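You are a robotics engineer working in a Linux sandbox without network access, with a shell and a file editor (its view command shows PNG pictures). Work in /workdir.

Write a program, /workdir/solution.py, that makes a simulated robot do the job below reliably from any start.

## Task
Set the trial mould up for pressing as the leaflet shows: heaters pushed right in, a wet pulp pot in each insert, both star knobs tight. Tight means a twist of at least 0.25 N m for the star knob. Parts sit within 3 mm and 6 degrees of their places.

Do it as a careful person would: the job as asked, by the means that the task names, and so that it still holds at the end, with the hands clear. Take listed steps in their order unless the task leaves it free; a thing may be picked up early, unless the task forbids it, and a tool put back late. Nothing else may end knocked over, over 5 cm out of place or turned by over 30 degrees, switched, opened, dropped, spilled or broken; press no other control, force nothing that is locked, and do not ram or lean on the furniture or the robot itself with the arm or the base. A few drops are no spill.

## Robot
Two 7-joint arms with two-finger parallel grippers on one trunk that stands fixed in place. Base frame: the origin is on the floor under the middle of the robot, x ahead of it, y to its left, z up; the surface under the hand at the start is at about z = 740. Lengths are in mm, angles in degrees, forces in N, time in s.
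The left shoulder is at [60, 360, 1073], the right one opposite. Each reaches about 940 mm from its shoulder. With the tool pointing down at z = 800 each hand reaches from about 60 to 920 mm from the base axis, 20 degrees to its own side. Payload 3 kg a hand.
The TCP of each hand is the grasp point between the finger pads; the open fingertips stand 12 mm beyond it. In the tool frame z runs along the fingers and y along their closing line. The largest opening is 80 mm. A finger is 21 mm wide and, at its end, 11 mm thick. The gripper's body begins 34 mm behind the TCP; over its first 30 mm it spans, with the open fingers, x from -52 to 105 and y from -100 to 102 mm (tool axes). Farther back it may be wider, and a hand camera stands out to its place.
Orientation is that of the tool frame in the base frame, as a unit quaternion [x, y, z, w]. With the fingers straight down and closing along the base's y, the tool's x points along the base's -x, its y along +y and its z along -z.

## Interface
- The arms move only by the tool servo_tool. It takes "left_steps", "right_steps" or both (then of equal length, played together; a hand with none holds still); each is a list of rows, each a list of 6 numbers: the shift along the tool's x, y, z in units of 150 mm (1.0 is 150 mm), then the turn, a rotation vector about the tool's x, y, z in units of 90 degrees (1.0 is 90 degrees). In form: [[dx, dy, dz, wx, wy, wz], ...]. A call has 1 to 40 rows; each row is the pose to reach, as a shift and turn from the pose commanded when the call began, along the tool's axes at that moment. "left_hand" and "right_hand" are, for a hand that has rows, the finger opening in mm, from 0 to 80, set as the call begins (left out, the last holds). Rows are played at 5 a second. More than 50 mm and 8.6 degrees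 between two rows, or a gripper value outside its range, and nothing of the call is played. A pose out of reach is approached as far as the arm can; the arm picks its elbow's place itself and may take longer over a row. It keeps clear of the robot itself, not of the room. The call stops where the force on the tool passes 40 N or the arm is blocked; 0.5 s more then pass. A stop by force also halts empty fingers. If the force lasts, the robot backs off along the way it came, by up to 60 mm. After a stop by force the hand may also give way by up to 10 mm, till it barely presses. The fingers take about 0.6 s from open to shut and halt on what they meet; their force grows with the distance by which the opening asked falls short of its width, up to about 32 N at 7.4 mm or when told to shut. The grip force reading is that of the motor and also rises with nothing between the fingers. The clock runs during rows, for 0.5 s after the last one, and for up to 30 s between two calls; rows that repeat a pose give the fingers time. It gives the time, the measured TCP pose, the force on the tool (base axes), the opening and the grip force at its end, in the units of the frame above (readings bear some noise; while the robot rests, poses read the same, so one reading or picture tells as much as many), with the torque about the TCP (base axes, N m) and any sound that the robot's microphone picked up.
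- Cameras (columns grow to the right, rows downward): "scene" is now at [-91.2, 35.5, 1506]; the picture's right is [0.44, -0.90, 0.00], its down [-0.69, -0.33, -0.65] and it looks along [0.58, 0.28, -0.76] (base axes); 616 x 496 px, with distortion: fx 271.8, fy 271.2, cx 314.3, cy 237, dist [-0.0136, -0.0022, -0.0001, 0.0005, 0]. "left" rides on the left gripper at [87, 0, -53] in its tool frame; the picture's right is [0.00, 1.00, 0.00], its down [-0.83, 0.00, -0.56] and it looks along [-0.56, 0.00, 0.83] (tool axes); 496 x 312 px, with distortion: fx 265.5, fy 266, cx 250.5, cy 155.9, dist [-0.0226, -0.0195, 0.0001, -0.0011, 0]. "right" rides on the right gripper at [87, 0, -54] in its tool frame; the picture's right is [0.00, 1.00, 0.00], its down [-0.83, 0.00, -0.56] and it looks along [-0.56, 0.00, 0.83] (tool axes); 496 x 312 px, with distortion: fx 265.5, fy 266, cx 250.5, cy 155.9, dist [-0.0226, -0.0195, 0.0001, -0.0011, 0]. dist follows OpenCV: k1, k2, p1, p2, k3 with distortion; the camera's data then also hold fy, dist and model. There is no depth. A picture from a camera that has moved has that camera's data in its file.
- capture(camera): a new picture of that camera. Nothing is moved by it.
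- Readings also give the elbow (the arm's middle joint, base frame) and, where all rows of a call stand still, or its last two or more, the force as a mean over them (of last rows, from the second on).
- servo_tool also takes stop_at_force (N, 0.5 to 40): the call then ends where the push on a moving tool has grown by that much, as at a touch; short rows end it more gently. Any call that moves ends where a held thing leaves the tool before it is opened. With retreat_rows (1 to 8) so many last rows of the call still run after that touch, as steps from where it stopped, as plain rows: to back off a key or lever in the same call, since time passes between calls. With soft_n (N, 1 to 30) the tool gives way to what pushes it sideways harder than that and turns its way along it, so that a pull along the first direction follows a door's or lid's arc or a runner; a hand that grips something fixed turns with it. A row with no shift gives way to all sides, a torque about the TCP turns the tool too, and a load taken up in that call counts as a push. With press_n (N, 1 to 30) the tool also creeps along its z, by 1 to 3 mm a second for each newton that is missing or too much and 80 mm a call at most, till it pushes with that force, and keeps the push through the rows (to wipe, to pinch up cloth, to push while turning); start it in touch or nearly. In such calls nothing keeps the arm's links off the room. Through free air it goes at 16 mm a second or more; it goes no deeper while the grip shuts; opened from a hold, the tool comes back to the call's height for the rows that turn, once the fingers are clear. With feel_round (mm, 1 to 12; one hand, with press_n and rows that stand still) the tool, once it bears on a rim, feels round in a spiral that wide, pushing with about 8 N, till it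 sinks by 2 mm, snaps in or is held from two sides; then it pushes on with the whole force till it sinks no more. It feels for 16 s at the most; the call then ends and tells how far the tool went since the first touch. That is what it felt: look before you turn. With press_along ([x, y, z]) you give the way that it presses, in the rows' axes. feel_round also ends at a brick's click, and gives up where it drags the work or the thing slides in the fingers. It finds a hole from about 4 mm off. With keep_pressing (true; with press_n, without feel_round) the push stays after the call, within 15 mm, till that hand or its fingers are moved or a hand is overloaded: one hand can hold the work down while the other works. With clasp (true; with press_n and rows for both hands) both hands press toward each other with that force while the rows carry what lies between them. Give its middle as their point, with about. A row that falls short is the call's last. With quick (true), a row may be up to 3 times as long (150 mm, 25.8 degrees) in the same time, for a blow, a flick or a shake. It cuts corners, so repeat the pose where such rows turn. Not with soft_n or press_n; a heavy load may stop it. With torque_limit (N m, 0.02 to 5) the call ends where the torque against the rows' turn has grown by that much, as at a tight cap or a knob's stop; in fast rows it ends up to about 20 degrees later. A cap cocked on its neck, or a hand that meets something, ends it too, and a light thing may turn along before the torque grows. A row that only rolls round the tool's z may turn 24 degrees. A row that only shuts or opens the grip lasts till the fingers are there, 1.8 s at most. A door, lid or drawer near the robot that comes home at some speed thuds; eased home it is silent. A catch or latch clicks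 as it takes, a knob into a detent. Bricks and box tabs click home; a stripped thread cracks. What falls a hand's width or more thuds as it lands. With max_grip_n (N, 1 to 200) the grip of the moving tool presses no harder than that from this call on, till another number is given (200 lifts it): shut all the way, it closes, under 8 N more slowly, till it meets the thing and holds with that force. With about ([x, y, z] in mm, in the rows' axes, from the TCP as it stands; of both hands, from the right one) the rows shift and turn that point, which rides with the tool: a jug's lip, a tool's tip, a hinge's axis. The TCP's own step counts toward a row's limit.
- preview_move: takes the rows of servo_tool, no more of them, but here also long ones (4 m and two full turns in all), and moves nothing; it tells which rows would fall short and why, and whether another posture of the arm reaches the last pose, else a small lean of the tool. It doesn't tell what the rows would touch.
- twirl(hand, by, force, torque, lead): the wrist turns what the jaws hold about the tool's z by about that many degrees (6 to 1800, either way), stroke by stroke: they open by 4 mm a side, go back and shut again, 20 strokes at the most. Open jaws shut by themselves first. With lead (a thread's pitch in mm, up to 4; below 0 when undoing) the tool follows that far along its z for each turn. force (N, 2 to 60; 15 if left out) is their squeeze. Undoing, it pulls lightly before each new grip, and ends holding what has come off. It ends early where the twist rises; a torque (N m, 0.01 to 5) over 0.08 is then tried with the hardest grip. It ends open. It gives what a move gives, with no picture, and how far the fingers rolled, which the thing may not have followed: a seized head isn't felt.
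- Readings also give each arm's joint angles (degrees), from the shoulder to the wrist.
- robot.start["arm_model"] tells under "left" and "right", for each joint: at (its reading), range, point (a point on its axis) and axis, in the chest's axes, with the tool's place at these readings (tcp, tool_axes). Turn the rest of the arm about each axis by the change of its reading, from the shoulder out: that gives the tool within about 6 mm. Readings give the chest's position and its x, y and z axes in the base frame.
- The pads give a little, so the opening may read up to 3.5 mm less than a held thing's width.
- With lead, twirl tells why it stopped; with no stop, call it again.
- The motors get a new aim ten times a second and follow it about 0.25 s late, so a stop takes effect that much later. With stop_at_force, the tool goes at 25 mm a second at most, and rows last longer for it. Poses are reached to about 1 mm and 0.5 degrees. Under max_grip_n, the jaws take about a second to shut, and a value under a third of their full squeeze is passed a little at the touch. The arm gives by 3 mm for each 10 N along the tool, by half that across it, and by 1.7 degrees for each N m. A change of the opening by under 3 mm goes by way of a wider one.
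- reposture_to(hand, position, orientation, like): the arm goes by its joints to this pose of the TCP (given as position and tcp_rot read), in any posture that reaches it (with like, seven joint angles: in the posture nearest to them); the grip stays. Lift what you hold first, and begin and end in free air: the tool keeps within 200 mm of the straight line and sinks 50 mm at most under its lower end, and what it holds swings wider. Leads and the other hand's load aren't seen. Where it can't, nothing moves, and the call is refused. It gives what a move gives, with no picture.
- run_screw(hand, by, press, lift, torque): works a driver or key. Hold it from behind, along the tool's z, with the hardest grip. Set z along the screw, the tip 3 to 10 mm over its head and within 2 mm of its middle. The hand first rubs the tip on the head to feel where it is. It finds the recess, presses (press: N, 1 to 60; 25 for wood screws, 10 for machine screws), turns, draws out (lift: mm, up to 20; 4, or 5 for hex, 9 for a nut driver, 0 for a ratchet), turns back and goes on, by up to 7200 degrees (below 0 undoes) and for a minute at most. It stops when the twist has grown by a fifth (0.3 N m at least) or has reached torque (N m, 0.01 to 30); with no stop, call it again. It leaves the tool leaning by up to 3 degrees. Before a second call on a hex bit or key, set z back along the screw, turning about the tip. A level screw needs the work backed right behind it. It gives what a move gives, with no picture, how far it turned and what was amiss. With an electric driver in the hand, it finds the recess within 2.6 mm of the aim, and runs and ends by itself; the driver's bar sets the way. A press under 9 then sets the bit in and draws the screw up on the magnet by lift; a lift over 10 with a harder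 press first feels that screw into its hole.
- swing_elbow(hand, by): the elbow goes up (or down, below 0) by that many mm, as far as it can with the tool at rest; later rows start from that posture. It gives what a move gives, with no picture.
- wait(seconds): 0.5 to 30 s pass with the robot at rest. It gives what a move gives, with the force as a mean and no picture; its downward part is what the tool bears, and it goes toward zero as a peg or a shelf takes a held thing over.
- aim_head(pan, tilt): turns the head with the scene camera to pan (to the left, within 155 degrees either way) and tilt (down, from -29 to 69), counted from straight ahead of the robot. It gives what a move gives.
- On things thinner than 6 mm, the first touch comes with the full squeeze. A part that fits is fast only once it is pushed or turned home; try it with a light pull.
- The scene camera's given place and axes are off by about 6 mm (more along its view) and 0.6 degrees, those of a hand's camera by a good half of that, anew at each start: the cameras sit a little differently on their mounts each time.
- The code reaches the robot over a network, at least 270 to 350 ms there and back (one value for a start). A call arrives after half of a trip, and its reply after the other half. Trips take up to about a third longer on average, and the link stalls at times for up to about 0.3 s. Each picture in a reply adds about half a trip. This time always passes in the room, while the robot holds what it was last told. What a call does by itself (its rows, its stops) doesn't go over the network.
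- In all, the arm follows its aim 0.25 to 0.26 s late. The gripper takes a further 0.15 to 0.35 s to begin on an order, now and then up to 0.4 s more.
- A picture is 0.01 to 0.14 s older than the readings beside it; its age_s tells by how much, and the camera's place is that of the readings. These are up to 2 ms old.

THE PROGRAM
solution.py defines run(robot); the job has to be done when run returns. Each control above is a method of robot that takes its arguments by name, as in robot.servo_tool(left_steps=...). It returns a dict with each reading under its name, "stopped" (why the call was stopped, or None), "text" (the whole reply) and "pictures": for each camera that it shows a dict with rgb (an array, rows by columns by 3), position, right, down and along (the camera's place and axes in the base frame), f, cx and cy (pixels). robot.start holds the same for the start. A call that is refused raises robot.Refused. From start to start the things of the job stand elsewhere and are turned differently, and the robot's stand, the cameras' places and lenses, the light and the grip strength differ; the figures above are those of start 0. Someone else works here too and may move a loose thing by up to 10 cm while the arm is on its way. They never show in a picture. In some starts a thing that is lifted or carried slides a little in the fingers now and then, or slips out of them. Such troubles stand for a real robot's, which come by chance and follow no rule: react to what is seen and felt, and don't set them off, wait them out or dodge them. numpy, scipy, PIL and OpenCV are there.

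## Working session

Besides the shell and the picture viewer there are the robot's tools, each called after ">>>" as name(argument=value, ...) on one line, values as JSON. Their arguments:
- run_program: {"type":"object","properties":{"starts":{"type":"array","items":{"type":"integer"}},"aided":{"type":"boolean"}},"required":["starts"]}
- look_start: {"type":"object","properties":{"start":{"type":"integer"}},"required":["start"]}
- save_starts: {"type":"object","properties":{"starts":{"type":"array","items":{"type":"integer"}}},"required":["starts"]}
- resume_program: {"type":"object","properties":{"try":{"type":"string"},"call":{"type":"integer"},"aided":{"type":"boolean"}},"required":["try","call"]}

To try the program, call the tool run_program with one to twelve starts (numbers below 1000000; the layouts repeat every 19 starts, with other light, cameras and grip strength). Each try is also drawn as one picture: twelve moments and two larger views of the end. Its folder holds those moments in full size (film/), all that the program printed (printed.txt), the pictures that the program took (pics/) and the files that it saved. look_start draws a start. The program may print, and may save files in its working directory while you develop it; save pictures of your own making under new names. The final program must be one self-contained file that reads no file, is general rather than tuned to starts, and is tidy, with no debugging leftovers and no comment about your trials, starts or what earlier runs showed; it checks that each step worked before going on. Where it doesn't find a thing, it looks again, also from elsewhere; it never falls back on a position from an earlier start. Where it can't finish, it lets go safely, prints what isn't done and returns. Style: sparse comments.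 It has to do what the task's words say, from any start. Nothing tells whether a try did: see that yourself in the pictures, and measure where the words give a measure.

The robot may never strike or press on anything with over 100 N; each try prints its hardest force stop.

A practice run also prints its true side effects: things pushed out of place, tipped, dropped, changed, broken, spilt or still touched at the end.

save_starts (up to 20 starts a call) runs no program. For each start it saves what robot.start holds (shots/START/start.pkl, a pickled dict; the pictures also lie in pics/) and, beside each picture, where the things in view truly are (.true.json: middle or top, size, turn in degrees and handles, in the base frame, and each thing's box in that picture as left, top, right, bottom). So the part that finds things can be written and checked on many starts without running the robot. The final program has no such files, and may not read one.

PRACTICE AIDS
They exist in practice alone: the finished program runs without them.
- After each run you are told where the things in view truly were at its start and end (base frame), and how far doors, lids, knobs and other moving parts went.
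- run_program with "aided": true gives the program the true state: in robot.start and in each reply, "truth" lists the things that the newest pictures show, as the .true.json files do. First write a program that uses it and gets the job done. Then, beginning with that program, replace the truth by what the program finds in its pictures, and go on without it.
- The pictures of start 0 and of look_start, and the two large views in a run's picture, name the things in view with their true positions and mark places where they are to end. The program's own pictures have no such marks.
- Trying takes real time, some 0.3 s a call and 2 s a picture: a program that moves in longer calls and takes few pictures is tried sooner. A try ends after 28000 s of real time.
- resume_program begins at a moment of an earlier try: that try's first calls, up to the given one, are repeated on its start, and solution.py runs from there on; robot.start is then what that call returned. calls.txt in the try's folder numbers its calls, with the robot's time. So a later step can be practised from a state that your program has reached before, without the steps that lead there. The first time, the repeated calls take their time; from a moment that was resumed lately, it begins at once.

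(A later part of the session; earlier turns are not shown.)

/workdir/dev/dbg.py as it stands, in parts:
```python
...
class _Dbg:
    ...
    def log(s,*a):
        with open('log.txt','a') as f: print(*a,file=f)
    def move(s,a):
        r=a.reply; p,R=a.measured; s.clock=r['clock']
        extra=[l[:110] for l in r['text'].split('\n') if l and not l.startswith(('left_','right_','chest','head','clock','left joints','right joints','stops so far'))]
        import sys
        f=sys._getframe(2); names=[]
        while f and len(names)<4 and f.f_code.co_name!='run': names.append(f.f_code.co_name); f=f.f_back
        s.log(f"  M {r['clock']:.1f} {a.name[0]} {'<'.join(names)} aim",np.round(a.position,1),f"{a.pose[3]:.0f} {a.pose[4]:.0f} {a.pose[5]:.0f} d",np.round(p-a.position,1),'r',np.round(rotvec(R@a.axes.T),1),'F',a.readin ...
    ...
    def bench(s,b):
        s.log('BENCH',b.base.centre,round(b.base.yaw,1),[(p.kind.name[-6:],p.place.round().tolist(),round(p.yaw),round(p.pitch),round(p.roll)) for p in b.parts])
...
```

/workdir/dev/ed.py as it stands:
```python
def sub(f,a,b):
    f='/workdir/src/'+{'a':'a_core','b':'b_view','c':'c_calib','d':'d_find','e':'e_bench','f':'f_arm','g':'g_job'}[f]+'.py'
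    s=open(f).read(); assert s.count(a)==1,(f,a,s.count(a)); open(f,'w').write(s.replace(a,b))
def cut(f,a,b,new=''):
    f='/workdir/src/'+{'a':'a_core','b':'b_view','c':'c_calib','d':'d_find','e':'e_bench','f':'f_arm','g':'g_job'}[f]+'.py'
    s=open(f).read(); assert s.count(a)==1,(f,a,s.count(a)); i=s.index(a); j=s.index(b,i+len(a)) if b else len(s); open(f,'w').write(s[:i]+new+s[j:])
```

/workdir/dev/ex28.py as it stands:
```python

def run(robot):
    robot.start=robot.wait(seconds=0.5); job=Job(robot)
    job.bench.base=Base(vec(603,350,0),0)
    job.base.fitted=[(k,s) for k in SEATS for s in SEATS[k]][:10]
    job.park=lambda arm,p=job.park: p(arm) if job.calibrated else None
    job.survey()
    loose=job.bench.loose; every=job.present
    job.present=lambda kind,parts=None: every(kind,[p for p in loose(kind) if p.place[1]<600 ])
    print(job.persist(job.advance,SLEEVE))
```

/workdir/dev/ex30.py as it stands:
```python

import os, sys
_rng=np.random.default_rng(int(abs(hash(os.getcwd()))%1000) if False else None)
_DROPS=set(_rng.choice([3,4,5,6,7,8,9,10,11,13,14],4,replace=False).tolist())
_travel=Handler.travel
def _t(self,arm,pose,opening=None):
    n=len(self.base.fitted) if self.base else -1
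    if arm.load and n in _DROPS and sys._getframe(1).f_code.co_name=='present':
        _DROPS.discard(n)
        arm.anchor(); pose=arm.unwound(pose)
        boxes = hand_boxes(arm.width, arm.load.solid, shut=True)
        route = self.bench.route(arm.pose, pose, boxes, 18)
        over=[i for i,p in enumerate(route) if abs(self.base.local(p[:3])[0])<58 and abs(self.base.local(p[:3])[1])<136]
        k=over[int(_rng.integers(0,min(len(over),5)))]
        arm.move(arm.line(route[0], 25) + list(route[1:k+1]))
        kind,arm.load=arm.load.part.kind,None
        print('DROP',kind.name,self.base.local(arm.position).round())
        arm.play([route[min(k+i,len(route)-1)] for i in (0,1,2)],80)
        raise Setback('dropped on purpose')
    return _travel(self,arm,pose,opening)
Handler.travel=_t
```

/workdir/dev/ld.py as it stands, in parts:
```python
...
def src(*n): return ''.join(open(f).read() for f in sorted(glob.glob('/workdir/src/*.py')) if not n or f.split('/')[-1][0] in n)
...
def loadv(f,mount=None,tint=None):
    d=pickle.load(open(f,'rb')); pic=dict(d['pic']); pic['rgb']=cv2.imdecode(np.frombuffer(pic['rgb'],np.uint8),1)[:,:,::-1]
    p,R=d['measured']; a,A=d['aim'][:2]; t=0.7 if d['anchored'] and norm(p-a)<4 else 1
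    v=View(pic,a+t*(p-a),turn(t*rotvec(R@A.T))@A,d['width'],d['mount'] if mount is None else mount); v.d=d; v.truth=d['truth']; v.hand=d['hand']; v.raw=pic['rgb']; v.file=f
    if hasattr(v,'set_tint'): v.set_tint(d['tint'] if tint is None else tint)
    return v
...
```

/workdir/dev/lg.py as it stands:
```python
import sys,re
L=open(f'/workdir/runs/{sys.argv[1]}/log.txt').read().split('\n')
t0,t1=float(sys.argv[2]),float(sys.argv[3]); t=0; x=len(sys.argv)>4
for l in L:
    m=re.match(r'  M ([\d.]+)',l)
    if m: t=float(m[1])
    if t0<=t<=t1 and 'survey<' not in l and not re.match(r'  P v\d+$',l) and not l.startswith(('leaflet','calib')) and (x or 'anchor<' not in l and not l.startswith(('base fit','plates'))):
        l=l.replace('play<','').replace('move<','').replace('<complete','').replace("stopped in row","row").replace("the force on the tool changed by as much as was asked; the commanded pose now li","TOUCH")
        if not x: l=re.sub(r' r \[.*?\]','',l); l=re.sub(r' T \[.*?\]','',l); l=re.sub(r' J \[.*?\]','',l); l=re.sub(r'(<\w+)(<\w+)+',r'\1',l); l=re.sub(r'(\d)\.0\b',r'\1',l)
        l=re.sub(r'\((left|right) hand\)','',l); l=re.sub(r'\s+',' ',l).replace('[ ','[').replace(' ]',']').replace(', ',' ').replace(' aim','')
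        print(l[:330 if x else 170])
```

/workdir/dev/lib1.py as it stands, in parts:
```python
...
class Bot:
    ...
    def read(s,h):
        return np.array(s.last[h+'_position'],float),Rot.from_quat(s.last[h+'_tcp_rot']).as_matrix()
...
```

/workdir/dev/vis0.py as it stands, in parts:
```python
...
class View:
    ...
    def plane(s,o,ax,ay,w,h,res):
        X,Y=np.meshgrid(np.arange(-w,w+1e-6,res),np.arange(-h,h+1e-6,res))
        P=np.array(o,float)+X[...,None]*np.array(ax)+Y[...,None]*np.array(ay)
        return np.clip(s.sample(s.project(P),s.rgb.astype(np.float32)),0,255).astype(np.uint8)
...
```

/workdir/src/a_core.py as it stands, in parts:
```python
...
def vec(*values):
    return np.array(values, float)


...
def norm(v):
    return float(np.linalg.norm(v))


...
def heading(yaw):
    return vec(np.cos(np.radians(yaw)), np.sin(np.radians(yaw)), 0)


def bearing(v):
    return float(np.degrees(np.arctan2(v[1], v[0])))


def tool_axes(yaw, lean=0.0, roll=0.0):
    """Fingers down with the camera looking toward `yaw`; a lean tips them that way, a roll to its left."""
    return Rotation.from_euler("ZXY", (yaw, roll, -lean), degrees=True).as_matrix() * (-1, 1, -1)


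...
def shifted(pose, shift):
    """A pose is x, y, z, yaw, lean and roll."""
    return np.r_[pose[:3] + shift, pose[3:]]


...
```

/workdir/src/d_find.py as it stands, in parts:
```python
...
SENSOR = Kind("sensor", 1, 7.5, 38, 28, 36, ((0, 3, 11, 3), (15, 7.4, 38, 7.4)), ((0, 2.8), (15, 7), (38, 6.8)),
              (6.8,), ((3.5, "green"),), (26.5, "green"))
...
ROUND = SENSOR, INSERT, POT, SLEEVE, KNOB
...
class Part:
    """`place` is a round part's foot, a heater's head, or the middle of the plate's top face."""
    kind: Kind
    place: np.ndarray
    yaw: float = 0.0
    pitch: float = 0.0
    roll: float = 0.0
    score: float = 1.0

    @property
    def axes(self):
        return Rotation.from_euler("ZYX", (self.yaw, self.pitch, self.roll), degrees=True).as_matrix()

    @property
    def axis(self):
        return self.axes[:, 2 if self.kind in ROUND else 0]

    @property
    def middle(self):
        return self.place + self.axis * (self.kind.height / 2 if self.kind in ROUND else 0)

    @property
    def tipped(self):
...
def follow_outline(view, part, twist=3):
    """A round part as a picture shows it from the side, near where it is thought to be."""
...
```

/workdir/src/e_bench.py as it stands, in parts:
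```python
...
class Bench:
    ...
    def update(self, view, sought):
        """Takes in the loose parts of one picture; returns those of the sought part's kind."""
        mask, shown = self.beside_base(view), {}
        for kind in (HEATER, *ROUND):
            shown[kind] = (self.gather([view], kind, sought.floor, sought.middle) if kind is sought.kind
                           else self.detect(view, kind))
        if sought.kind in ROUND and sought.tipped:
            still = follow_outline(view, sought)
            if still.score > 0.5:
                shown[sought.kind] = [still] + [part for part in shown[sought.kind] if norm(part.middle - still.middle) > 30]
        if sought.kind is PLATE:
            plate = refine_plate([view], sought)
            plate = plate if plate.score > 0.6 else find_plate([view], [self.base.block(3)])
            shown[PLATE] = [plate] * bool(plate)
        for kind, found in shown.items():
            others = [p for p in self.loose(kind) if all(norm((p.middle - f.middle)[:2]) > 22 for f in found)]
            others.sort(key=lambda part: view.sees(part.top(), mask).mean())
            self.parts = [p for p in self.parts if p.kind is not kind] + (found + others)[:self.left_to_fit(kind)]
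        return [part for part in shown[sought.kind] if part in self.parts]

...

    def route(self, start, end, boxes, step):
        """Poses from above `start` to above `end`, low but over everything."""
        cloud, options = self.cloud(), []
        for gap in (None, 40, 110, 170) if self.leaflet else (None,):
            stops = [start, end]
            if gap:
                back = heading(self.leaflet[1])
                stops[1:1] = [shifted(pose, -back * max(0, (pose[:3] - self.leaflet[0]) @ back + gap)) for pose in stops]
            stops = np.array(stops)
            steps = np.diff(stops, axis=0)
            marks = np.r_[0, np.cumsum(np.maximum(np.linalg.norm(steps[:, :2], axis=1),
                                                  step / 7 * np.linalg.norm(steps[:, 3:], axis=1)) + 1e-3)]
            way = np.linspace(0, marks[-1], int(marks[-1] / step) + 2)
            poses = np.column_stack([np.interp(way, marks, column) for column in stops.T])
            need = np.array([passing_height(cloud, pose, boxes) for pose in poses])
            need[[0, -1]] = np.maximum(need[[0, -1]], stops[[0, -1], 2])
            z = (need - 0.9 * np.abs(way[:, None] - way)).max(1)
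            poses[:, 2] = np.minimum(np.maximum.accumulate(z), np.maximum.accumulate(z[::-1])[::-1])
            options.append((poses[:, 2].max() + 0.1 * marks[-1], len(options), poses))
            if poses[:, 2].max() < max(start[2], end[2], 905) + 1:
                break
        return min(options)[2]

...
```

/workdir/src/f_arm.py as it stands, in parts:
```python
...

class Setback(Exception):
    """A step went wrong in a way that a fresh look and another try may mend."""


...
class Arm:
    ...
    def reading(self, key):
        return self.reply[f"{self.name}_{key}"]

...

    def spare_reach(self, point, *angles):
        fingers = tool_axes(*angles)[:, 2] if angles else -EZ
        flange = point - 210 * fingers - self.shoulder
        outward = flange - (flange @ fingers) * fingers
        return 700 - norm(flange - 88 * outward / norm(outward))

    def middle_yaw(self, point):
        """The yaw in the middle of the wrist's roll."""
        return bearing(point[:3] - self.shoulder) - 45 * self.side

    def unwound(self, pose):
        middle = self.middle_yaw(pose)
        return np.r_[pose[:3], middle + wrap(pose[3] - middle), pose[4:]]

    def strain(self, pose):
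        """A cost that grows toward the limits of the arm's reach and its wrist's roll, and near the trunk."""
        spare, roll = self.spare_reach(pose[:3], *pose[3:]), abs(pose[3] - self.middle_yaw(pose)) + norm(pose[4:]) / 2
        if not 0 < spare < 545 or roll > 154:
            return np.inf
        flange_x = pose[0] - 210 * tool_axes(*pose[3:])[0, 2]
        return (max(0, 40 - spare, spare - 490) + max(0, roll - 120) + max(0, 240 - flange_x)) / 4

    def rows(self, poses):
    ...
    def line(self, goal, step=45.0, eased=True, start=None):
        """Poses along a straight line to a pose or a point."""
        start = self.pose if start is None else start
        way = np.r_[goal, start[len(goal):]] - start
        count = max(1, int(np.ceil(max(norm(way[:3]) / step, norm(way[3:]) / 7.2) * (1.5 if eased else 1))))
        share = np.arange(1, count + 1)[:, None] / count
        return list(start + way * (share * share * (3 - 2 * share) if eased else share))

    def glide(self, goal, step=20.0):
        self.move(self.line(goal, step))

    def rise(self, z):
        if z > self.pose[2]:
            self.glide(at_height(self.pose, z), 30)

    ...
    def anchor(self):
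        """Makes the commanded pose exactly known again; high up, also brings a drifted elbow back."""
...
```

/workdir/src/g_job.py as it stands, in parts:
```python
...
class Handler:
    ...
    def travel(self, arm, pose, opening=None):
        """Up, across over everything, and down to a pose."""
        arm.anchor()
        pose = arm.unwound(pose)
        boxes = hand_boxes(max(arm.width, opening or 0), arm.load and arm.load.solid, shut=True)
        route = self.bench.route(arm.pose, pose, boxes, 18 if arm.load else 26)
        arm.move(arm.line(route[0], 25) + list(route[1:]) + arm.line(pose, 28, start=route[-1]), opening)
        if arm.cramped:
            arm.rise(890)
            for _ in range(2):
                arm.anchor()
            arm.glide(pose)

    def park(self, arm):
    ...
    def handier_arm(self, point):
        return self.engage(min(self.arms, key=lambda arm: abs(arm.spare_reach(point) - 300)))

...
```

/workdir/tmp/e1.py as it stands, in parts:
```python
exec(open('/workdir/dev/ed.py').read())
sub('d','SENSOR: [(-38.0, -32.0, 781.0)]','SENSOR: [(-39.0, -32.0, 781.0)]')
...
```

```bash
cd /workdir; cat > tmp/t14.py <<'E'
import re,glob,sys,ast,numpy as np
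for f in sorted(glob.glob(sys.argv[1]+'/log.txt')):
    prev={}; out=[]; n=0; worst=0
    for l in open(f):
        m=re.match(r'\s+M ([\d.]+) (\w) (\S+) aim (\[.*?\]) (\S+) (\S+) .*J (\[.*?\])',l)
        if not m: continue
        J=ast.literal_eval(m[7]); h=m[2]; sw=abs(J[2])>45; n+=1
        if sw and not prev.get(h): out.append(f"{m[1]}{h} {m[3].split('<')[-1][:7]} {np.round([float(x) for x in m[4][1:-1].split()]).astype(int).tolist()} {m[5]} {m[6]} J{J[:5]}")
        prev[h]=sw; worst=max(worst,J[0] if J[1]>20 else 0)
    print(f,n,'worst J1',worst); [print('    ',o) for o in out[:int(sys.argv[2])]]
E
python3 tmp/t14.py 'runs/05[01]_*' 8
```

```text
runs/050_start83/log.txt 219 worst J1 55
     470.6l pick [316, 494, 818] -90 0 J[30, -7, -69, 174, -36]
     606.0l pick [318, 496, 818] -90 0 J[22, -5, -57, 174, -25]
runs/050_start84/log.txt 298 worst J1 55
     176.5l pick [358, 230, 818] -60 0 J[-27, 1, 49, 169, -4]
     334.1l view_ba [430, 132, 895] 0 0 J[-15, -1, 47, 150, 1]
     344.3l view_ba [415, 102, 895] 0 0 J[-12, 0, 48, 149, 0]
     702.4l park [392, 650, 980] -0 0 J[11, -18, -52, 145, -19]
runs/050_start85/log.txt 244 worst J1 59
runs/050_start86/log.txt 269 worst J1 49
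     1217.9l rise [606, 139, 900] -219 -0 J[-23, 29, 47, 118, -29]
runs/050_start87/log.txt 323 worst J1 55
     1243.3l rise [605, 211, 900] -221 1 J[-32, 26, 48, 122, -28]
     1263.1l park [392, 650, 980] -0 0 J[7, -16, -49, 145, -16]
runs/050_start88/log.txt 288 worst J1 61
runs/051_start83/log.txt 2 worst J1 0
```

```bash
cd /workdir; cat > tmp/e.py <<'E'
exec(open('/workdir/dev/ed.py').read())
sub('f','''    @property
    def cramped(self):
        """Whether the elbow is swung out and all but fully bent."""
        joints = self.reading("joint angles")
        return abs(joints[2]) > 35 and joints[3] > 160
''','''    @property
    def swung(self):
        """Whether the elbow has gone far out of its upright plane."""
        return abs(self.reading("joint angles")[2]) > 45
''')
cut('f','    def spare_reach(self','    def middle_yaw','''    def wrist(self, pose):
        """Where the wrist is for a pose, counted from the shoulder."""
        fingers = tool_axes(*pose[3:])[:, 2]
        flange = pose[:3] - 210 * fingers - self.shoulder
        outward = flange - (flange @ fingers) * fingers
        return flange - 88 * outward / norm(outward)

    def kept_out(self, pose):
        """The pose, moved outward where the arm would have to swing its elbow toward the trunk."""
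        wrist = self.wrist(pose)
        return shifted(pose, max(0, FOLDED + 6 - norm(wrist[:2])) * heading(bearing(wrist)))

''')
sub('f','''        spare, roll = self.spare_reach(pose[:3], *pose[3:]), abs(pose[3] - self.middle_yaw(pose)) + norm(pose[4:]) / 2
        if not 0 < spare < 545 or roll > 154:
            return np.inf
        flange_x = pose[0] - 210 * tool_axes(*pose[3:])[0, 2]
        return (max(0, 40 - spare, spare - 490) + max(0, roll - 120) + max(0, 240 - flange_x)) / 4
''','''        wrist, roll = self.wrist(pose), abs(pose[3] - self.middle_yaw(pose)) + norm(pose[4:]) / 2
        if not 155 < norm(wrist) < STRETCHED or roll > 154:
            return np.inf
        flange_x, room = pose[0] - 210 * tool_axes(*pose[3:])[0, 2], norm(wrist[:2]) - FOLDED
        excess = np.maximum(0, (norm(wrist) + 40 - STRETCHED, (75 - room) / 3, roll - 120, 240 - flange_x))
        return excess.sum() / 4 + 200 * (room < 0)
''')
sub('f','''class Setback(Exception):''','''FOLDED, STRETCHED = 216.0, 700.0  # from shoulder to wrist


class Setback(Exception):''')
sub('g','''        arm.anchor()
        pose = arm.unwound(pose)
''','''        arm.anchor()
        for _ in range(2):
            if arm.swung:
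                arm.rise(890)
                arm.anchor()
        pose = arm.unwound(pose)
''')
sub('g','''        route = self.bench.route(arm.pose, pose, boxes, 18 if arm.load else 26)
        arm.move(arm.line(route[0], 25) + list(route[1:]) + arm.line(pose, 28, start=route[-1]), opening)
        if arm.cramped:
            arm.rise(890)
            for _ in range(2):
                arm.anchor()
            arm.glide(pose)
''','''        route = self.bench.route(arm.pose, pose, boxes, 18 if arm.load else 26, arm.kept_out)
        across = [row for start, goal in zip(route, route[1:]) for row in arm.line(goal, 48, False, start)]
        arm.move(arm.line(route[0], 25) + across + arm.line(pose, 28, start=route[-1]), opening)
''')
sub('g','abs(arm.spare_reach(point) - 300)','abs(norm(arm.wrist(np.r_[point, 0, 0, 0])) - 400)')
sub('e','def route(self, start, end, boxes, step):','def route(self, start, end, boxes, step, bend):')
sub('e','''            poses = np.column_stack([np.interp(way, marks, column) for column in stops.T])
''','''            poses = np.array([bend(pose) for pose in np.column_stack([np.interp(way, marks, column) for column in stops.T])])
''')
sub('e','''        if sought.kind in ROUND and sought.tipped:
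            still = follow_outline(view, sought)
            if still.score > 0.5:
                shown[sought.kind] = [still] + [part for part in shown[sought.kind] if norm(part.middle - still.middle) > 30]
''','''        if sought.kind.body and (sought.tipped or not shown[sought.kind]):
            still = follow_outline(view, sought)
            rivals = [part for part in shown[sought.kind] if norm(part.middle - still.middle) < 30]
            if still.score > max([0.5] + [part.score for part in rivals if part.tipped]):
                shown[sought.kind] = [still] + [part for part in shown[sought.kind] if part not in rivals]
''')
E
python3 tmp/e.py; cat dev/ed.py; grep -n "spare_reach\|cramped" src/*.py dev/ex30.py dev/ex28.py
cat > tmp/t15.py <<'E'
exec(open('/workdir/dev/ld.py').read()); exec(src())
for n in (45,46,62,63):
    v=loadv(f'/workdir/runs/053_start113/v{n:03d}.pkl'); p=follow_outline(v,Part(SENSOR,vec(613,152,740))); print(p.place,p.score)
E
python3 tmp/t15.py
```

```text
def sub(f,a,b):
    f='/workdir/src/'+{'a':'a_core','b':'b_view','c':'c_calib','d':'d_find','e':'e_bench','f':'f_arm','g':'g_job'}[f]+'.py'
    s=open(f).read(); assert s.count(a)==1,(f,a,s.count(a)); open(f,'w').write(s.replace(a,b))
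def cut(f,a,b,new=''):
    f='/workdir/src/'+{'a':'a_core','b':'b_view','c':'c_calib','d':'d_find','e':'e_bench','f':'f_arm','g':'g_job'}[f]+'.py'
    s=open(f).read(); assert s.count(a)==1,(f,a,s.count(a)); i=s.index(a); j=s.index(b,i+len(a)) if b else len(s); open(f,'w').write(s[:i]+new+s[j:])
[614.60640107 154.8147675  740.00948071] 0.5487316081399118
[613.54066996 153.49206503 740.00096539] 0.5978847181668918
[613.6796893  153.9721547  740.00932454] 0.5652680832975752
[615.66506676 153.7243689  740.00272963] 0.5629403506840656
```

```bash
cd /workdir; python3 dev/lg.py 053_start107 1085 1180 | cut -c1-200 | grep -v "base fit\|plates" | head -50; echo ......;  python3 dev/lg.py 053_start107 1380 1460 | cut -c1-200 | head -60
```

```text
 M 1105.7 r travel<_t [400. -500. 980.] -0 0 0 d [0.5 0.9 -1.7] F [0.6 -1.1 -0.6] w 20 0.2 ['hardest press of base trunk or arm so far: 44 N']
 M 1113.2 l travel<_t [554.5 285. 915.] -90 0 0 d [0.5 1.3 -2.3] F [0.5 0.3 0.1] w 80.1 0.1 ['hardest press of base trunk or arm so far: 44 N']
 P v124 heater [527 250 764] y-90 t90 insert [555 314 800] y-146 t0 heater [527 314 764] y-90 t90 insert [555 250 800] y-79 t0 d base [555 250 794] y-90 t0
misplaced pot []
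 M 1115.7 l travel<_t [579.4 259.7 915.] -90 0 0 d [-0.5 1. -2.] F [-0.2 -0.1 -0.8] w 80.1 0 ['hardest press of base trunk or arm so far: 44 N']
 P v125 insert [555 250 800] y-79 t0 d base [555 250 794] y-90 t0
misplaced pot []
 M 1118.4 l travel<_t [524.3 299.6 915.] -90 0 0 d [1. -0.1 -1.7] F [0.4 -0.3 -0.5] w 80.1 0.1 ['hardest press of base trunk or arm so far: 44 N']
 P v126 insert [555 314 800] y-146 t0 heater [527 314 764] y-90 t90
misplaced pot []
grasp left pot [509.36 640.11 771. -90. -0. 0.] 0 2
 M 1126.2 l travel<_t [509.4 640.1 819.] -90 0 0 d [-1.5 -0. 0.2] F [-0.1 0.2 -0.1] w 69.7 1.5 ['hardest press of base trunk or arm so far: 44 N']
 P v127 lp pot [508 640 756] y-101 t0
sight pot [508.07 639.81 740.] [-1.29 -0.29 0.] 0.93 [0. 0. 0.]
grasp left pot [508.07 639.81 771. -90. -0. 0.] 0 1
 M 1129 l pick<fetch [508.1 639.8 809.4] -90 0 0 d [-2.1 0.2 1.6] F [-0.2 -1.1 1.1] w 66 0 ['hardest press of base trunk or arm so far: 44 N']
 M 1131.7 l touch<pick [508.1 639.8 771.] -90 0 0 d [-0.5 0.3 0.2] F [-0.4 0.1 -0.1] w 66 0 ['hardest press of base trunk or arm so far: 44 N']
 M 1134.9 l grip<pick [508.1 639.8 771.] -90 0 0 d [-0.6 0.3 0.3] F [0.7 -0.9 0.7] w 46.8 5.3 ['hardest press of base trunk or arm so far: 44 N']
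 P v128 lp pot [507 640 756] y-101 t0
 M 1141.8 l travel<_t [554.5 249.9 900.] -90 0 0 d [-2.6 0.6 -0.4] F [0.8 0.9 -0.4] w 46.8 5.9 ['hardest press of base trunk or arm so far: 44 N']
 P v129 heater [527 250 764] y-90 t90 insert [555 250 800] y-79 t0 lp pot [553 251 885] y-102 t1 d base [555 250 794] y-90 t0
 M 1144 l glide<present [554.5 249.9 860.2] -90 0 0 d [-2. 0.1 -1.1] F [0 0 0.1] w 46.8 5.8 ['hardest press of base trunk or arm so far: 44 N']
 M 1147.5 l touch<fit_upright [554.5 249.9 823.2] -90 0 0 d [1.1 0.4 9.] F [0.5 -0.6 -0.5] w 46.8 5.9 ['hardest press of base trunk or arm so far: 44 N' 'row 13 : the for
 M 1149.4 l set_fingers<release [554.5 249.9 832.2] -90 0 0 d [1.1 0.4 0.] F [-0.6 0 0.8] w 66 0 ['hardest press of base trunk or arm so far: 44 N']
 M 1150.9 l glide<rise [554.5 249.9 890.] -90 0 0 d [0.5 -0.8 1.] F [1.2 -0.6 -1.4] w 66 0 ['hardest press of base trunk or arm so far: 44 N']
 M 1153.9 l travel<_t [554.5 284.7 915.] -90 0 0 d [-0.6 0.3 0.2] F [0.7 -0.4 -0.6] w 79.7 0 ['hardest press of base trunk or arm so far: 44 N']
 P v130 heater [527 250 764] y-90 t90 insert [555 314 800] y-146 t0 heater [527 314 764] y-90 t90 insert [555 250 800] y-79 t0 lp pot [555 250 810] y-102 t0 d base [555 2
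misplaced pot [array([-0.05 -0.09 0.])]
STEP 9 pot (0 64 794)
grasp left pot [535.58 412.52 771. -70. 24. 0.] 24 86
 M 1163.8 l travel<_t [528.9 430.9 814.9] -70 24 0 d [0.4 -1.1 -0.7] F [-0.1 0.8 0.1] w 67.6 0.1 ['hardest press of base trunk or arm so far: 44 N']
lying pot [(249 0.25) (53 0.26) (103 0.17) (48 0.27)]
 M 1169.8 l glide<rise [528.9 430.9 924.9] -70 24 0 d [0.5 0.5 2.3] F [-0.4 0.9 0.4] w 65.8 0.1 ['hardest press of base trunk or arm so far: 44 N']
lying pot [(67 0.03) (210 0.05) (139 0.03) (225 0.06)]
SETBACK the pot isn't where it was
 M 1176.1 l travel<_t [392. 650. 980.] -0 0 0 d [2. 1.9 -2.4] F [-1.2 0.7 0.4] w 65.8 0.1 ['hardest press of base trunk or arm so far: 44 N']
......
 M 1380 l touch<fit_upright [555.3 358.1 815.6] -90 -0 -0 d [0.7 0.9 7.2] F [0.7 -3.5 0.4] w 24 36.1 ['hardest press of base trunk or arm so far: 44 N' 'row 11 : the forc
 M 1381.8 l set_fingers<release [555.3 358.1 822.8] -90 -0 -0 d [-0.4 1.9 -0.9] F [0 0.4 -0.6] w 45.1 0 ['hardest press of base trunk or arm so far: 44 N']
 M 1383.5 l glide<rise [555.3 358.1 890.] -90 -0 -0 d [-0.3 3. -1.1] F [0.6 -0.3 0.2] w 45.1 0 ['hardest press of base trunk or arm so far: 44 N']
 M 1386.8 l travel<_t [554.8 395.3 915.] -90 0 0 d [-1.4 1.5 -1.] F [-1 -0.3 -0.9] w 79.8 0.1 ['hardest press of base trunk or arm so far: 44 N']
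 P v161 sleeve [555 361 810] y144 t0
misplaced sleeve [array([0.64 0.07 0.])]
STEP 12 punch plate (0 0 838)
grasp left punch plate [689.34 436.76 777.45 -100.93 -0.12 19.01] 0 83
 M 1390.6 l travel<_t [666.9 440.9 843.6] -101 -0 19 d [-0.8 0.9 -1.5] F [0.4 0.5 0.6] w 62 0.1 ['hardest press of base trunk or arm so far: 44 N']
 P v162 plate [687 422 760] y79 t0
sight punch plate [687.75 421.18 777.67] [1.28 -0.85 -1.75] 0.93 [78.91 0.33 0.43]
grasp left punch plate [690.63 435.9 775.67 -101.09 -0. 18.] 0 94
 M 1393.9 l pick<fetch [673.7 439.2 828.9] -101 -0 18 d [-1.4 -0.9 0.4] F [-0.1 0 -0.1] w 62 0.1 ['hardest press of base trunk or arm so far: 44 N']
 M 1397.1 l touch<pick [690.6 435.9 775.7] -101 -0 18 d [-4.4 -0.3 13.2] F [-0.7 -0.2 -0.1] w 62 0.1 ['hardest press of base trunk or arm so far: 44 N' 'row 12 : the forc
SETBACK grasp failed
 M 1399 l glide<pick [669.4 440.1 842.2] -101 -0 18 d [-1.6 -0.3 0.5] F [-0.6 -1.5 0] w 62 0 ['hardest press of base trunk or arm so far: 44 N']
grasp left punch plate [693.52 450.62 775.67 -101.09 -0. 18.] 0 106
 M 1401.9 l travel<_t [672.3 454.8 842.2] -101 -0 18 d [-1.6 0.3 -0.1] F [0.5 -0.3 -0.2] w 62 0.1 ['hardest press of base trunk or arm so far: 44 N']
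 P v163 plate [687 422 760] y79 t0
sight punch plate [686.62 422.44 777.23] [-1.13 1.25 -0.44] 0.95 [78.73 0.34 0.64]
grasp left punch plate [692.48 451.86 775.23 -101.27 -0. 18.] 0 104
 M 1404.8 l pick<fetch [675.5 455.2 828.5] -101 0 18 d [-0.4 0.3 -0.8] F [0.5 0 0.2] w 62 0.1 ['hardest press of base trunk or arm so far: 44 N']
 M 1408 l touch<pick [692.5 451.9 775.2] -101 0 18 d [-4.3 1.8 14.4] F [-0.8 0.3 1] w 62 0.2 ['hardest press of base trunk or arm so far: 44 N' 'row 12 : the force on the
SETBACK grasp failed
 M 1409.9 l glide<pick [671.3 456.1 841.8] -101 0 18 d [-0.7 -0.4 -0.5] F [-0.4 -0.2 0.4] w 62 0.2 ['hardest press of base trunk or arm so far: 44 N']
grasp left punch plate [689.55 437.15 775.23 -101.27 -0. 18.] 0 131
 M 1412.9 l travel<_t [668.3 441.4 841.8] -101 0 18 d [-0.4 -0.5 -0.1] F [-0.8 0.3 0.4] w 62 0.1 ['hardest press of base trunk or arm so far: 44 N']
 P v164 plate [687 422 760] y79 t0
sight punch plate [687.96 421.33 778.07] [1.34 -1.1 0.84] 0.94 [78.9 0.26 0.55]
grasp left punch plate [690.85 436.05 776.07 -101.1 -0. 18.] 0 138
 M 1416.1 l pick<fetch [673.9 439.4 829.3] -101 0 18 d [-2.4 -0.1 -0.7] F [1.1 0.1 0.6] w 62 0 ['hardest press of base trunk or arm so far: 44 N']
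 M 1419.4 l touch<pick [690.8 436.1 776.1] -101 0 18 d [-4.3 0. 13.3] F [0.3 0.3 0] w 62 0 ['hardest press of base trunk or arm so far: 44 N' 'row 12 : the force on the t
SETBACK grasp failed
 M 1421.3 l glide<pick [669.6 440.2 842.6] -101 0 18 d [-1.4 2.1 1.3] F [0.5 -0.1 -0.4] w 62 0 ['hardest press of base trunk or arm so far: 44 N']
grasp left punch plate [693.73 450.77 776.07 -101.1 -0. 18.] 0 151
 M 1424.3 l travel<_t [672.5 454.9 842.6] -101 0 18 d [-0.7 -0.2 -2.] F [0.9 -0.2 -0.3] w 62 0.1 ['hardest press of base trunk or arm so far: 44 N']
 P v165 plate [687 422 760] y79 t0
sight punch plate [687.19 422.1 777.78] [-0.76 0.76 -0.29] 0.96 [78.8 0.4 0.77]
grasp left punch plate [693.02 451.53 775.78 -101.2 -0. 18.] 0 149
 M 1427.2 l pick<fetch [676. 454.9 829.] -101 0 18 d [-0.6 -0.1 -0.8] F [0 0.4 0.1] w 62 0.1 ['hardest press of base trunk or arm so far: 44 N']
 M 1430.4 l touch<pick [693. 451.5 775.8] -101 0 18 d [-2.6 1.1 13.9] F [-0.1 -0.1 1.5] w 62 0 ['hardest press of base trunk or arm so far: 44 N' 'row 12 : the force on t
SETBACK grasp failed
 M 1432.3 l glide<pick [671.8 455.7 842.4] -101 0 18 d [1.2 1. -0.6] F [0.9 0.4 0.6] w 62 0 ['hardest press of base trunk or arm so far: 44 N']
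grasp left punch plate [687.19 422.1 775.78 -101.2 -0. 18.] 0 153
 M 1435.6 l travel<_t [666. 426.3 842.4] -101 0 18 d [-0.2 -1.8 -0.8] F [0 0.1 0.6] w 62 0.1 ['hardest press of base trunk or arm so far: 44 N']
 P v166 plate [687 422 760] y79 t0
sight punch plate [686.56 421.37 778.24] [-0.64 -0.73 0.47] 0.93 [78.83 0.41 0.63]
grasp left punch plate [686.56 421.37 776.24 -101.17 -0. 18.] 0 177
 M 1438.7 l pick<fetch [669.6 424.7 829.5] -101 0 18 d [1.5 1.1 -1.4] F [-0.1 -0.9 -0.5] w 62 0.2 ['hardest press of base trunk or arm so far: 44 N']
 M 1442.3 l touch<pick [686.6 421.4 776.2] -101 0 18 d [0.5 -0.8 -0.] F [-0.1 -0.1 0.9] w 62 0.1 ['hardest press of base trunk or arm so far: 44 N']
 M 1444.4 l grip<pick [686.6 421.4 776.2] -101 0 18 d [0.5 -0.8 0.1] F [-0.5 -1.4 0.2] w 48.4 36.1 ['hardest press of base trunk or arm so far: 44 N']
 P v167 plate [688 422 760] y79 t1
set down punch plate [456. 480. 777.04 -101.17 0. 18.] [455.62 480.54 779.] 78.83269606183136 -0
 M 1450.8 l travel<_t [456. 480. 822.] -101 0 18 d [1. -0.5 0.2] F [0 -0.7 -4.8] w 48.4 36.1 ['hardest press of base trunk or arm so far: 44 N']
 M 1454.8 l touch<set_down [456. 480. 771.] -101 0 18 d [1.3 -0.7 6.4] F [-0.9 -0.7 -4.3] w 47.8 36 ['hardest press of base trunk or arm so far: 44 N' 'row 15 : the force
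 M 1456.7 l set_fingers<release [456. 480. 777.4] -101 0 18 d [-2.2 0.5 -0.7] F [-0.5 0.1 0.2] w 61.8 0 ['hardest press of base trunk or arm so far: 44 N']
 M 1458.4 l glide<set_down [445.1 482.2 823.6] -101 0 18 d [1.1 -0.7 0.1] F [-0.6 0 -0.5] w 61.8 0 ['hardest press of base trunk or arm so far: 44 N']
grasp left punch plate [455.62 480.54 772.5 -101.17 -0. 0.] 0 1
```

```bash
cd /workdir; python3 dev/lg.py 053_start107 1460 2500 | cut -c1-230 | grep -v "base fit\|plates" | head -70; cat runs/053_start103/printed.txt | head -20
```

```text
 M 1461.5 l travel<_t [455.6 480.5 842.5] -101 0 0 d [-0.1 0.6 -2.6] F [-0.1 0.6 0.1] w 61.8 0.1 ['hardest press of base trunk or arm so far: 44 N']
 P v168 plate [457 481 760] y79 t0
sight punch plate [455.77 480.86 778.13] [0.15 0.32 -0.87] 0.94 [78.68 0.65 -0.11]
grasp left punch plate [455.77 480.86 771.63 -101.32 -0. 0.] 0 1
 M 1464.3 l pick<fetch [455.8 480.9 827.6] -101 0 0 d [-0.4 -0.5 -0.6] F [-0.3 -0.2 -0.2] w 61.8 0 ['hardest press of base trunk or arm so far: 44 N']
 M 1467.8 l touch<pick [455.8 480.9 771.6] -101 0 0 d [0.2 0.5 -0.3] F [0 0.5 0.2] w 61.8 0.1 ['hardest press of base trunk or arm so far: 44 N']
 M 1469.9 l grip<pick [455.8 480.9 771.6] -101 0 0 d [0.3 0.5 -0.2] F [-0.2 -0.8 -0.1] w 47.9 36.2 ['hardest press of base trunk or arm so far: 44 N']
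 P v169 plate [456 481 760] y79 t0
 M 1475.2 l travel<_t [555.2 250.5 900.] -90 0 0 d [0.4 1.4 -0.9] F [-1 -0.1 -4.2] w 47.9 36.2 ['hardest press of base trunk or arm so far: 44 N']
 M 1479.1 l glide<present [555.2 250.5 867.3] -90 0 0 d [-1.3 -0.2 -1.1] F [0.2 0.7 -4.3] w 47.9 36.2 ['hardest press of base trunk or arm so far: 44 N']
 M 1482 l touch<fit_upright [555.2 250.5 824.3] -90 0 0 d [-0. -0.5 12.] F [-0.6 -0.6 -4.6] w 47.9 36.2 ['hardest press of base trunk or arm so far: 44 N' 'row 10 : the f
 M 1483.8 l fit_upright<advance [555.2 250.5 836.3] -90 0 0 d [0.3 0.5 -5.2] F [-2.1 -1.7 6.8] w 47.9 36 ['hardest press of base trunk or arm so far: 44 N']
 M 1485.5 l touch<fit_upright [555.5 251. 824.1] -90 0 0 d [-0.2 0. 7.1] F [-1.3 0.6 -2.4] w 47.9 36.4 ['hardest press of base trunk or arm so far: 44 N' 'row 4 : TOUCH']
 M 1487.2 l set_fingers<release [555.5 251. 831.2] -90 0 0 d [-0.1 0. 0.] F [0.1 -0.2 0.3] w 61.7 0 ['hardest press of base trunk or arm so far: 44 N']
 M 1488.7 l glide<rise [555.5 251. 890.] -90 0 0 d [-0.4 -1.9 0.2] F [0.7 0.1 0.5] w 61.7 0 ['hardest press of base trunk or arm so far: 44 N']
 M 1492 l travel<_t [555.2 285. 915.] -90 0 0 d [0.2 -1. -1.8] F [-0.6 -0.4 0] w 79.6 0 ['hardest press of base trunk or arm so far: 44 N']
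 P v170 heater [527 250 764] y-90 t90 insert [555 314 800] y-146 t0 lp pot [554 314 810] y61 t0 heater [527 314 764] y-90 t90 insert [555 250 800] y-79 t0 lp pot [555 250
misplaced punch plate [array([0.48 0.38 -0.63])]
STEP 13 star knob (0 -110 838)
grasp right star knob [549. -161.49 754. 90. -0. 0.] 0 3
 M 1500 l travel<_t [392. 650. 980.] -0 0 0 d [-0.2 0.2 -2.3] F [-0.2 -0.4 0.2] w 79.6 0 ['hardest press of base trunk or arm so far: 44 N']
 M 1506.4 r travel<_t [549. -161.5 802.] 90 0 0 d [0.2 -0.8 -0.9] F [-0.9 -1.1 0] w 55.6 0.1 ['hardest press of base trunk or arm so far: 44 N']
 P v171 r knob [549 -162 749] y9 t0
sight star knob [549.11 -163.72 740.] [0.11 -2.23 0.] 0.97 [0. 0. 0.]
grasp right star knob [549.11 -163.72 754. 90. -0. 0.] 0 2
 M 1509.3 r pick<fetch [549.1 -163.7 792.4] 90 0 0 d [-0.1 -0.5 -0.1] F [-0.6 0 0.2] w 55.6 0.1 ['hardest press of base trunk or arm so far: 44 N']
 M 1511.9 r touch<pick [549.1 -163.7 754.] 90 0 0 d [-0.2 0.1 -0.2] F [-0.1 0.3 -0.2] w 55.6 0 ['hardest press of base trunk or arm so far: 44 N']
 M 1514.1 r grip<pick [549.1 -163.7 754.] 90 0 0 d [-0.3 0.2 -0.3] F [0.3 -0.4 -0.1] w 35.8 35.9 ['hardest press of base trunk or arm so far: 44 N']
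 P v172 r knob [549 -162 749] y9 t1
 M 1519.9 r _t<present [555.3 140.1 900.] 90 0 0 d [0.9 -2. -0.5] F [0.5 -0.3 -0.4] w 35.8 35.9 ['hardest press of base trunk or arm so far: 44 N']
 M 1522 r _t<present [555.3 140.1 900.] 90 0 0 d [0.9 -1.9 -0.1] F [0.1 -0.2 -0.1] w 80.1 0.1 ['hardest press of base trunk or arm so far: 44 N']
SETBACK dropped on purpose
 M 1532.3 r travel<_t [400. -500. 980.] -0 0 0 d [2. -0.6 -0.9] F [-0.2 0 -0.4] w 80.1 0 ['hardest press of base trunk or arm so far: 44 N']
 P v175 lp pot [554 314 810] y61 t0 heater [527 314 764] y-90 t90 sleeve [555 361 810] y144 t0
BENCH [553.87 249.55 0.] -0.1 [('r knob' [775 -86 740] 0 0 0)]
STEP 13 star knob (0 -110 838)
 M 1572.7 r travel<_t [400. -500. 980.] -0 0 0 d [-0.2 -1.4 -3.1] F [0.6 -0.3 0.8] w 20.4 0 ['hardest press of base trunk or arm so far: 44 N']
 M 1578.5 l travel<_t [553.7 174.6 915.] -90 0 0 d [-0.8 -0.3 -1.9] F [-0.5 -0.6 -0.1] w 80 0 ['hardest press of base trunk or arm so far: 44 N']
 P v185 lp pot [555 186 810] y101 t0 heater [527 186 764] y-90 t90 insert [555 187 800] y-37 t0 sleeve [555 140 810] y-36 t0 r knob [555 140 854] y9 t0
misplaced star knob [array([2.14 -5.39 0.])]
 M 1583.3 l travel<_t [578.8 149.7 915.] -90 0 0 d [-0.9 0.2 0.8] F [-0.2 -0.3 -0.2] w 80 0.1 ['hardest press of base trunk or arm so far: 44 N']
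 P v186 lp pot [555 186 810] y101 t0 insert [555 187 800] y-37 t0 sleeve [555 140 810] y-36 t0 r knob [555 140 854] y9 t0
misplaced star knob [array([0.04 -5.3  0.])]
 M 1586.1 l travel<_t [524.1 189.7 915.] -90 0 0 d [-1.9 -0.5 -0.8] F [-0.1 -0.1 0] w 80 0.1 ['hardest press of base trunk or arm so far: 44 N']
 P v187 lp pot [555 186 810] y101 t0 heater [527 186 764] y-90 t90 insert [555 187 800] y-37 t0 sensor [516 218 800] y-110 t0
misplaced star knob [array([2.61 -7.59 0.])]
 M 1589.2 l travel<_t [554.2 139.6 892.] -90 0 0 d [-0.9 0.1 -1.2] F [-0.6 -0.4 0] w 56 0 ['hardest press of base trunk or arm so far: 44 N']
 M 1591.9 l touch<tighten [554.2 139.6 855.] -90 0 0 d [-0.5 0.2 0.9] F [0.4 0.3 0.4] w 56 0 ['hardest press of base trunk or arm so far: 44 N']
 M 1658.6 l twirl<tighten [554.2 139.6 855.] -90 0 0 d [-0.6 0.5 -1.4] F [0 0.7 -0.1] w 54.6 0.1 ['hardest press of base trunk or arm so far: 44 N' 'fingers rolled: 900' 
 M 1659.7 l glide<tighten [554.2 139.6 853.6] -91 0 0 d [2.4 -0. -1.8] F [-0.1 -0.5 -0.6] w 54.6 0 ['hardest press of base trunk or arm so far: 44 N']
 M 1726.5 l twirl<tighten [554.2 139.6 853.6] -91 0 0 d [1. 2.2 -2.6] F [0.2 -0.7 -0.7] w 54.5 0.1 ['hardest press of base trunk or arm so far: 44 N' 'fingers rolled: 900
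 M 1727.6 l glide<tighten [554.2 139.6 853.] -92 0 0 d [-1.7 -2.5 -0.2] F [0.1 0.4 0.3] w 54.5 0 ['hardest press of base trunk or arm so far: 44 N']
 M 1765.9 l twirl<tighten [554.2 139.6 853.] -92 0 0 d [-0.2 1. -2.8] F [0 0.2 0.3] w 54.5 0 ['hardest press of base trunk or arm so far: 44 N' 'fingers rolled: 344' 'str
 M 1767.3 l glide<rise [554. 140.6 900.] -89 0 0 d [2.4 -1.2 1.] F [-0.3 0.1 -1.1] w 54.5 0 ['hardest press of base trunk or arm so far: 44 N']
 M 1771.2 l travel<_t [554.2 174.6 915.] -90 0 0 d [0.8 0.1 -0.5] F [-0.4 -0.2 0.6] w 79.9 0 ['hardest press of base trunk or arm so far: 44 N']
 P v188 lp pot [555 186 810] y101 t0 heater [526 186 764] y-90 t90 insert [555 186 800] y-37 t0 sleeve [554 140 810] y-36 t0 r knob [554 140 846] y16 t0
misplaced star knob [array([-0.36 2.39 0.])]
STEP 14 star knob (0 110 838)
grasp right star knob [775.31 -85.75 754. 90. -0. 0.] 0 71
 M 1781.8 l travel<_t [392. 650. 980.] -0 0 0 d [-1.2 3.4 0.4] F [-0.2 -0.8 -0.8] w 79.9 0 ['hardest press of base trunk or arm so far: 44 N']
 M 1789.8 r travel<_t [775.3 -85.7 802.] 90 0 0 d [1.8 1. -0.9] F [0.3 -0.4 -0.8] w 56.5 0 ['hardest press of base trunk or arm so far: 44 N']
 P v189 r knob [779 -86 749] y135 t0
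sight star knob [778.3 -86.55 740.] [3. -0.81 0.] 0.96 [0. 0. 0.]
grasp right star knob [778.3 -86.55 754. 90. -0. 0.] 0 70
 M 1796.4 r pick<fetch [778.3 -86.6 792.4] 90 0 0 d [0.9 0.7 -0.2] F [0.6 -0.5 0.1] w 56.5 0 ['hardest press of base trunk or arm so far: 44 N']
 M 1799.1 r touch<pick [778.3 -86.6 754.] 90 0 0 d [0.5 2. 0.2] F [0.2 -0.1 0.9] w 56.5 0.1 ['hardest press of base trunk or arm so far: 44 N']
 M 1801.2 r grip<pick [778.3 -86.6 754.] 90 0 0 d [0.5 1.9 0.2] F [-0.6 -0.1 -0.2] w 35 36.1 ['hardest press of base trunk or arm so far: 44 N']
 P v190 r knob [778 -86 749] y135 t0
set down star knob [632. 48. 754.14 135. 0. 0.] [632.92 47.08 740.] 135 0
 M 1809.6 r travel<_t [632. 48. 799.1] 135 0 0 d [-1.2 2.1 1.2] F [-0.1 0.6 -0.1] w 35 35.9 ['hardest press of base trunk or arm so far: 44 N']
DROP pot [ -5.  99. 889.]
593 SB dropped on purpose
677 SB no pot is seen
784 SB no pot is seen
894 SB no pot is seen
1008 SB no pot is seen
1116 SB no pot is seen
Stopped, as no pot is seen. Not fitted: pot, sleeve, sleeve, punch plate, star knob, star knob.
```

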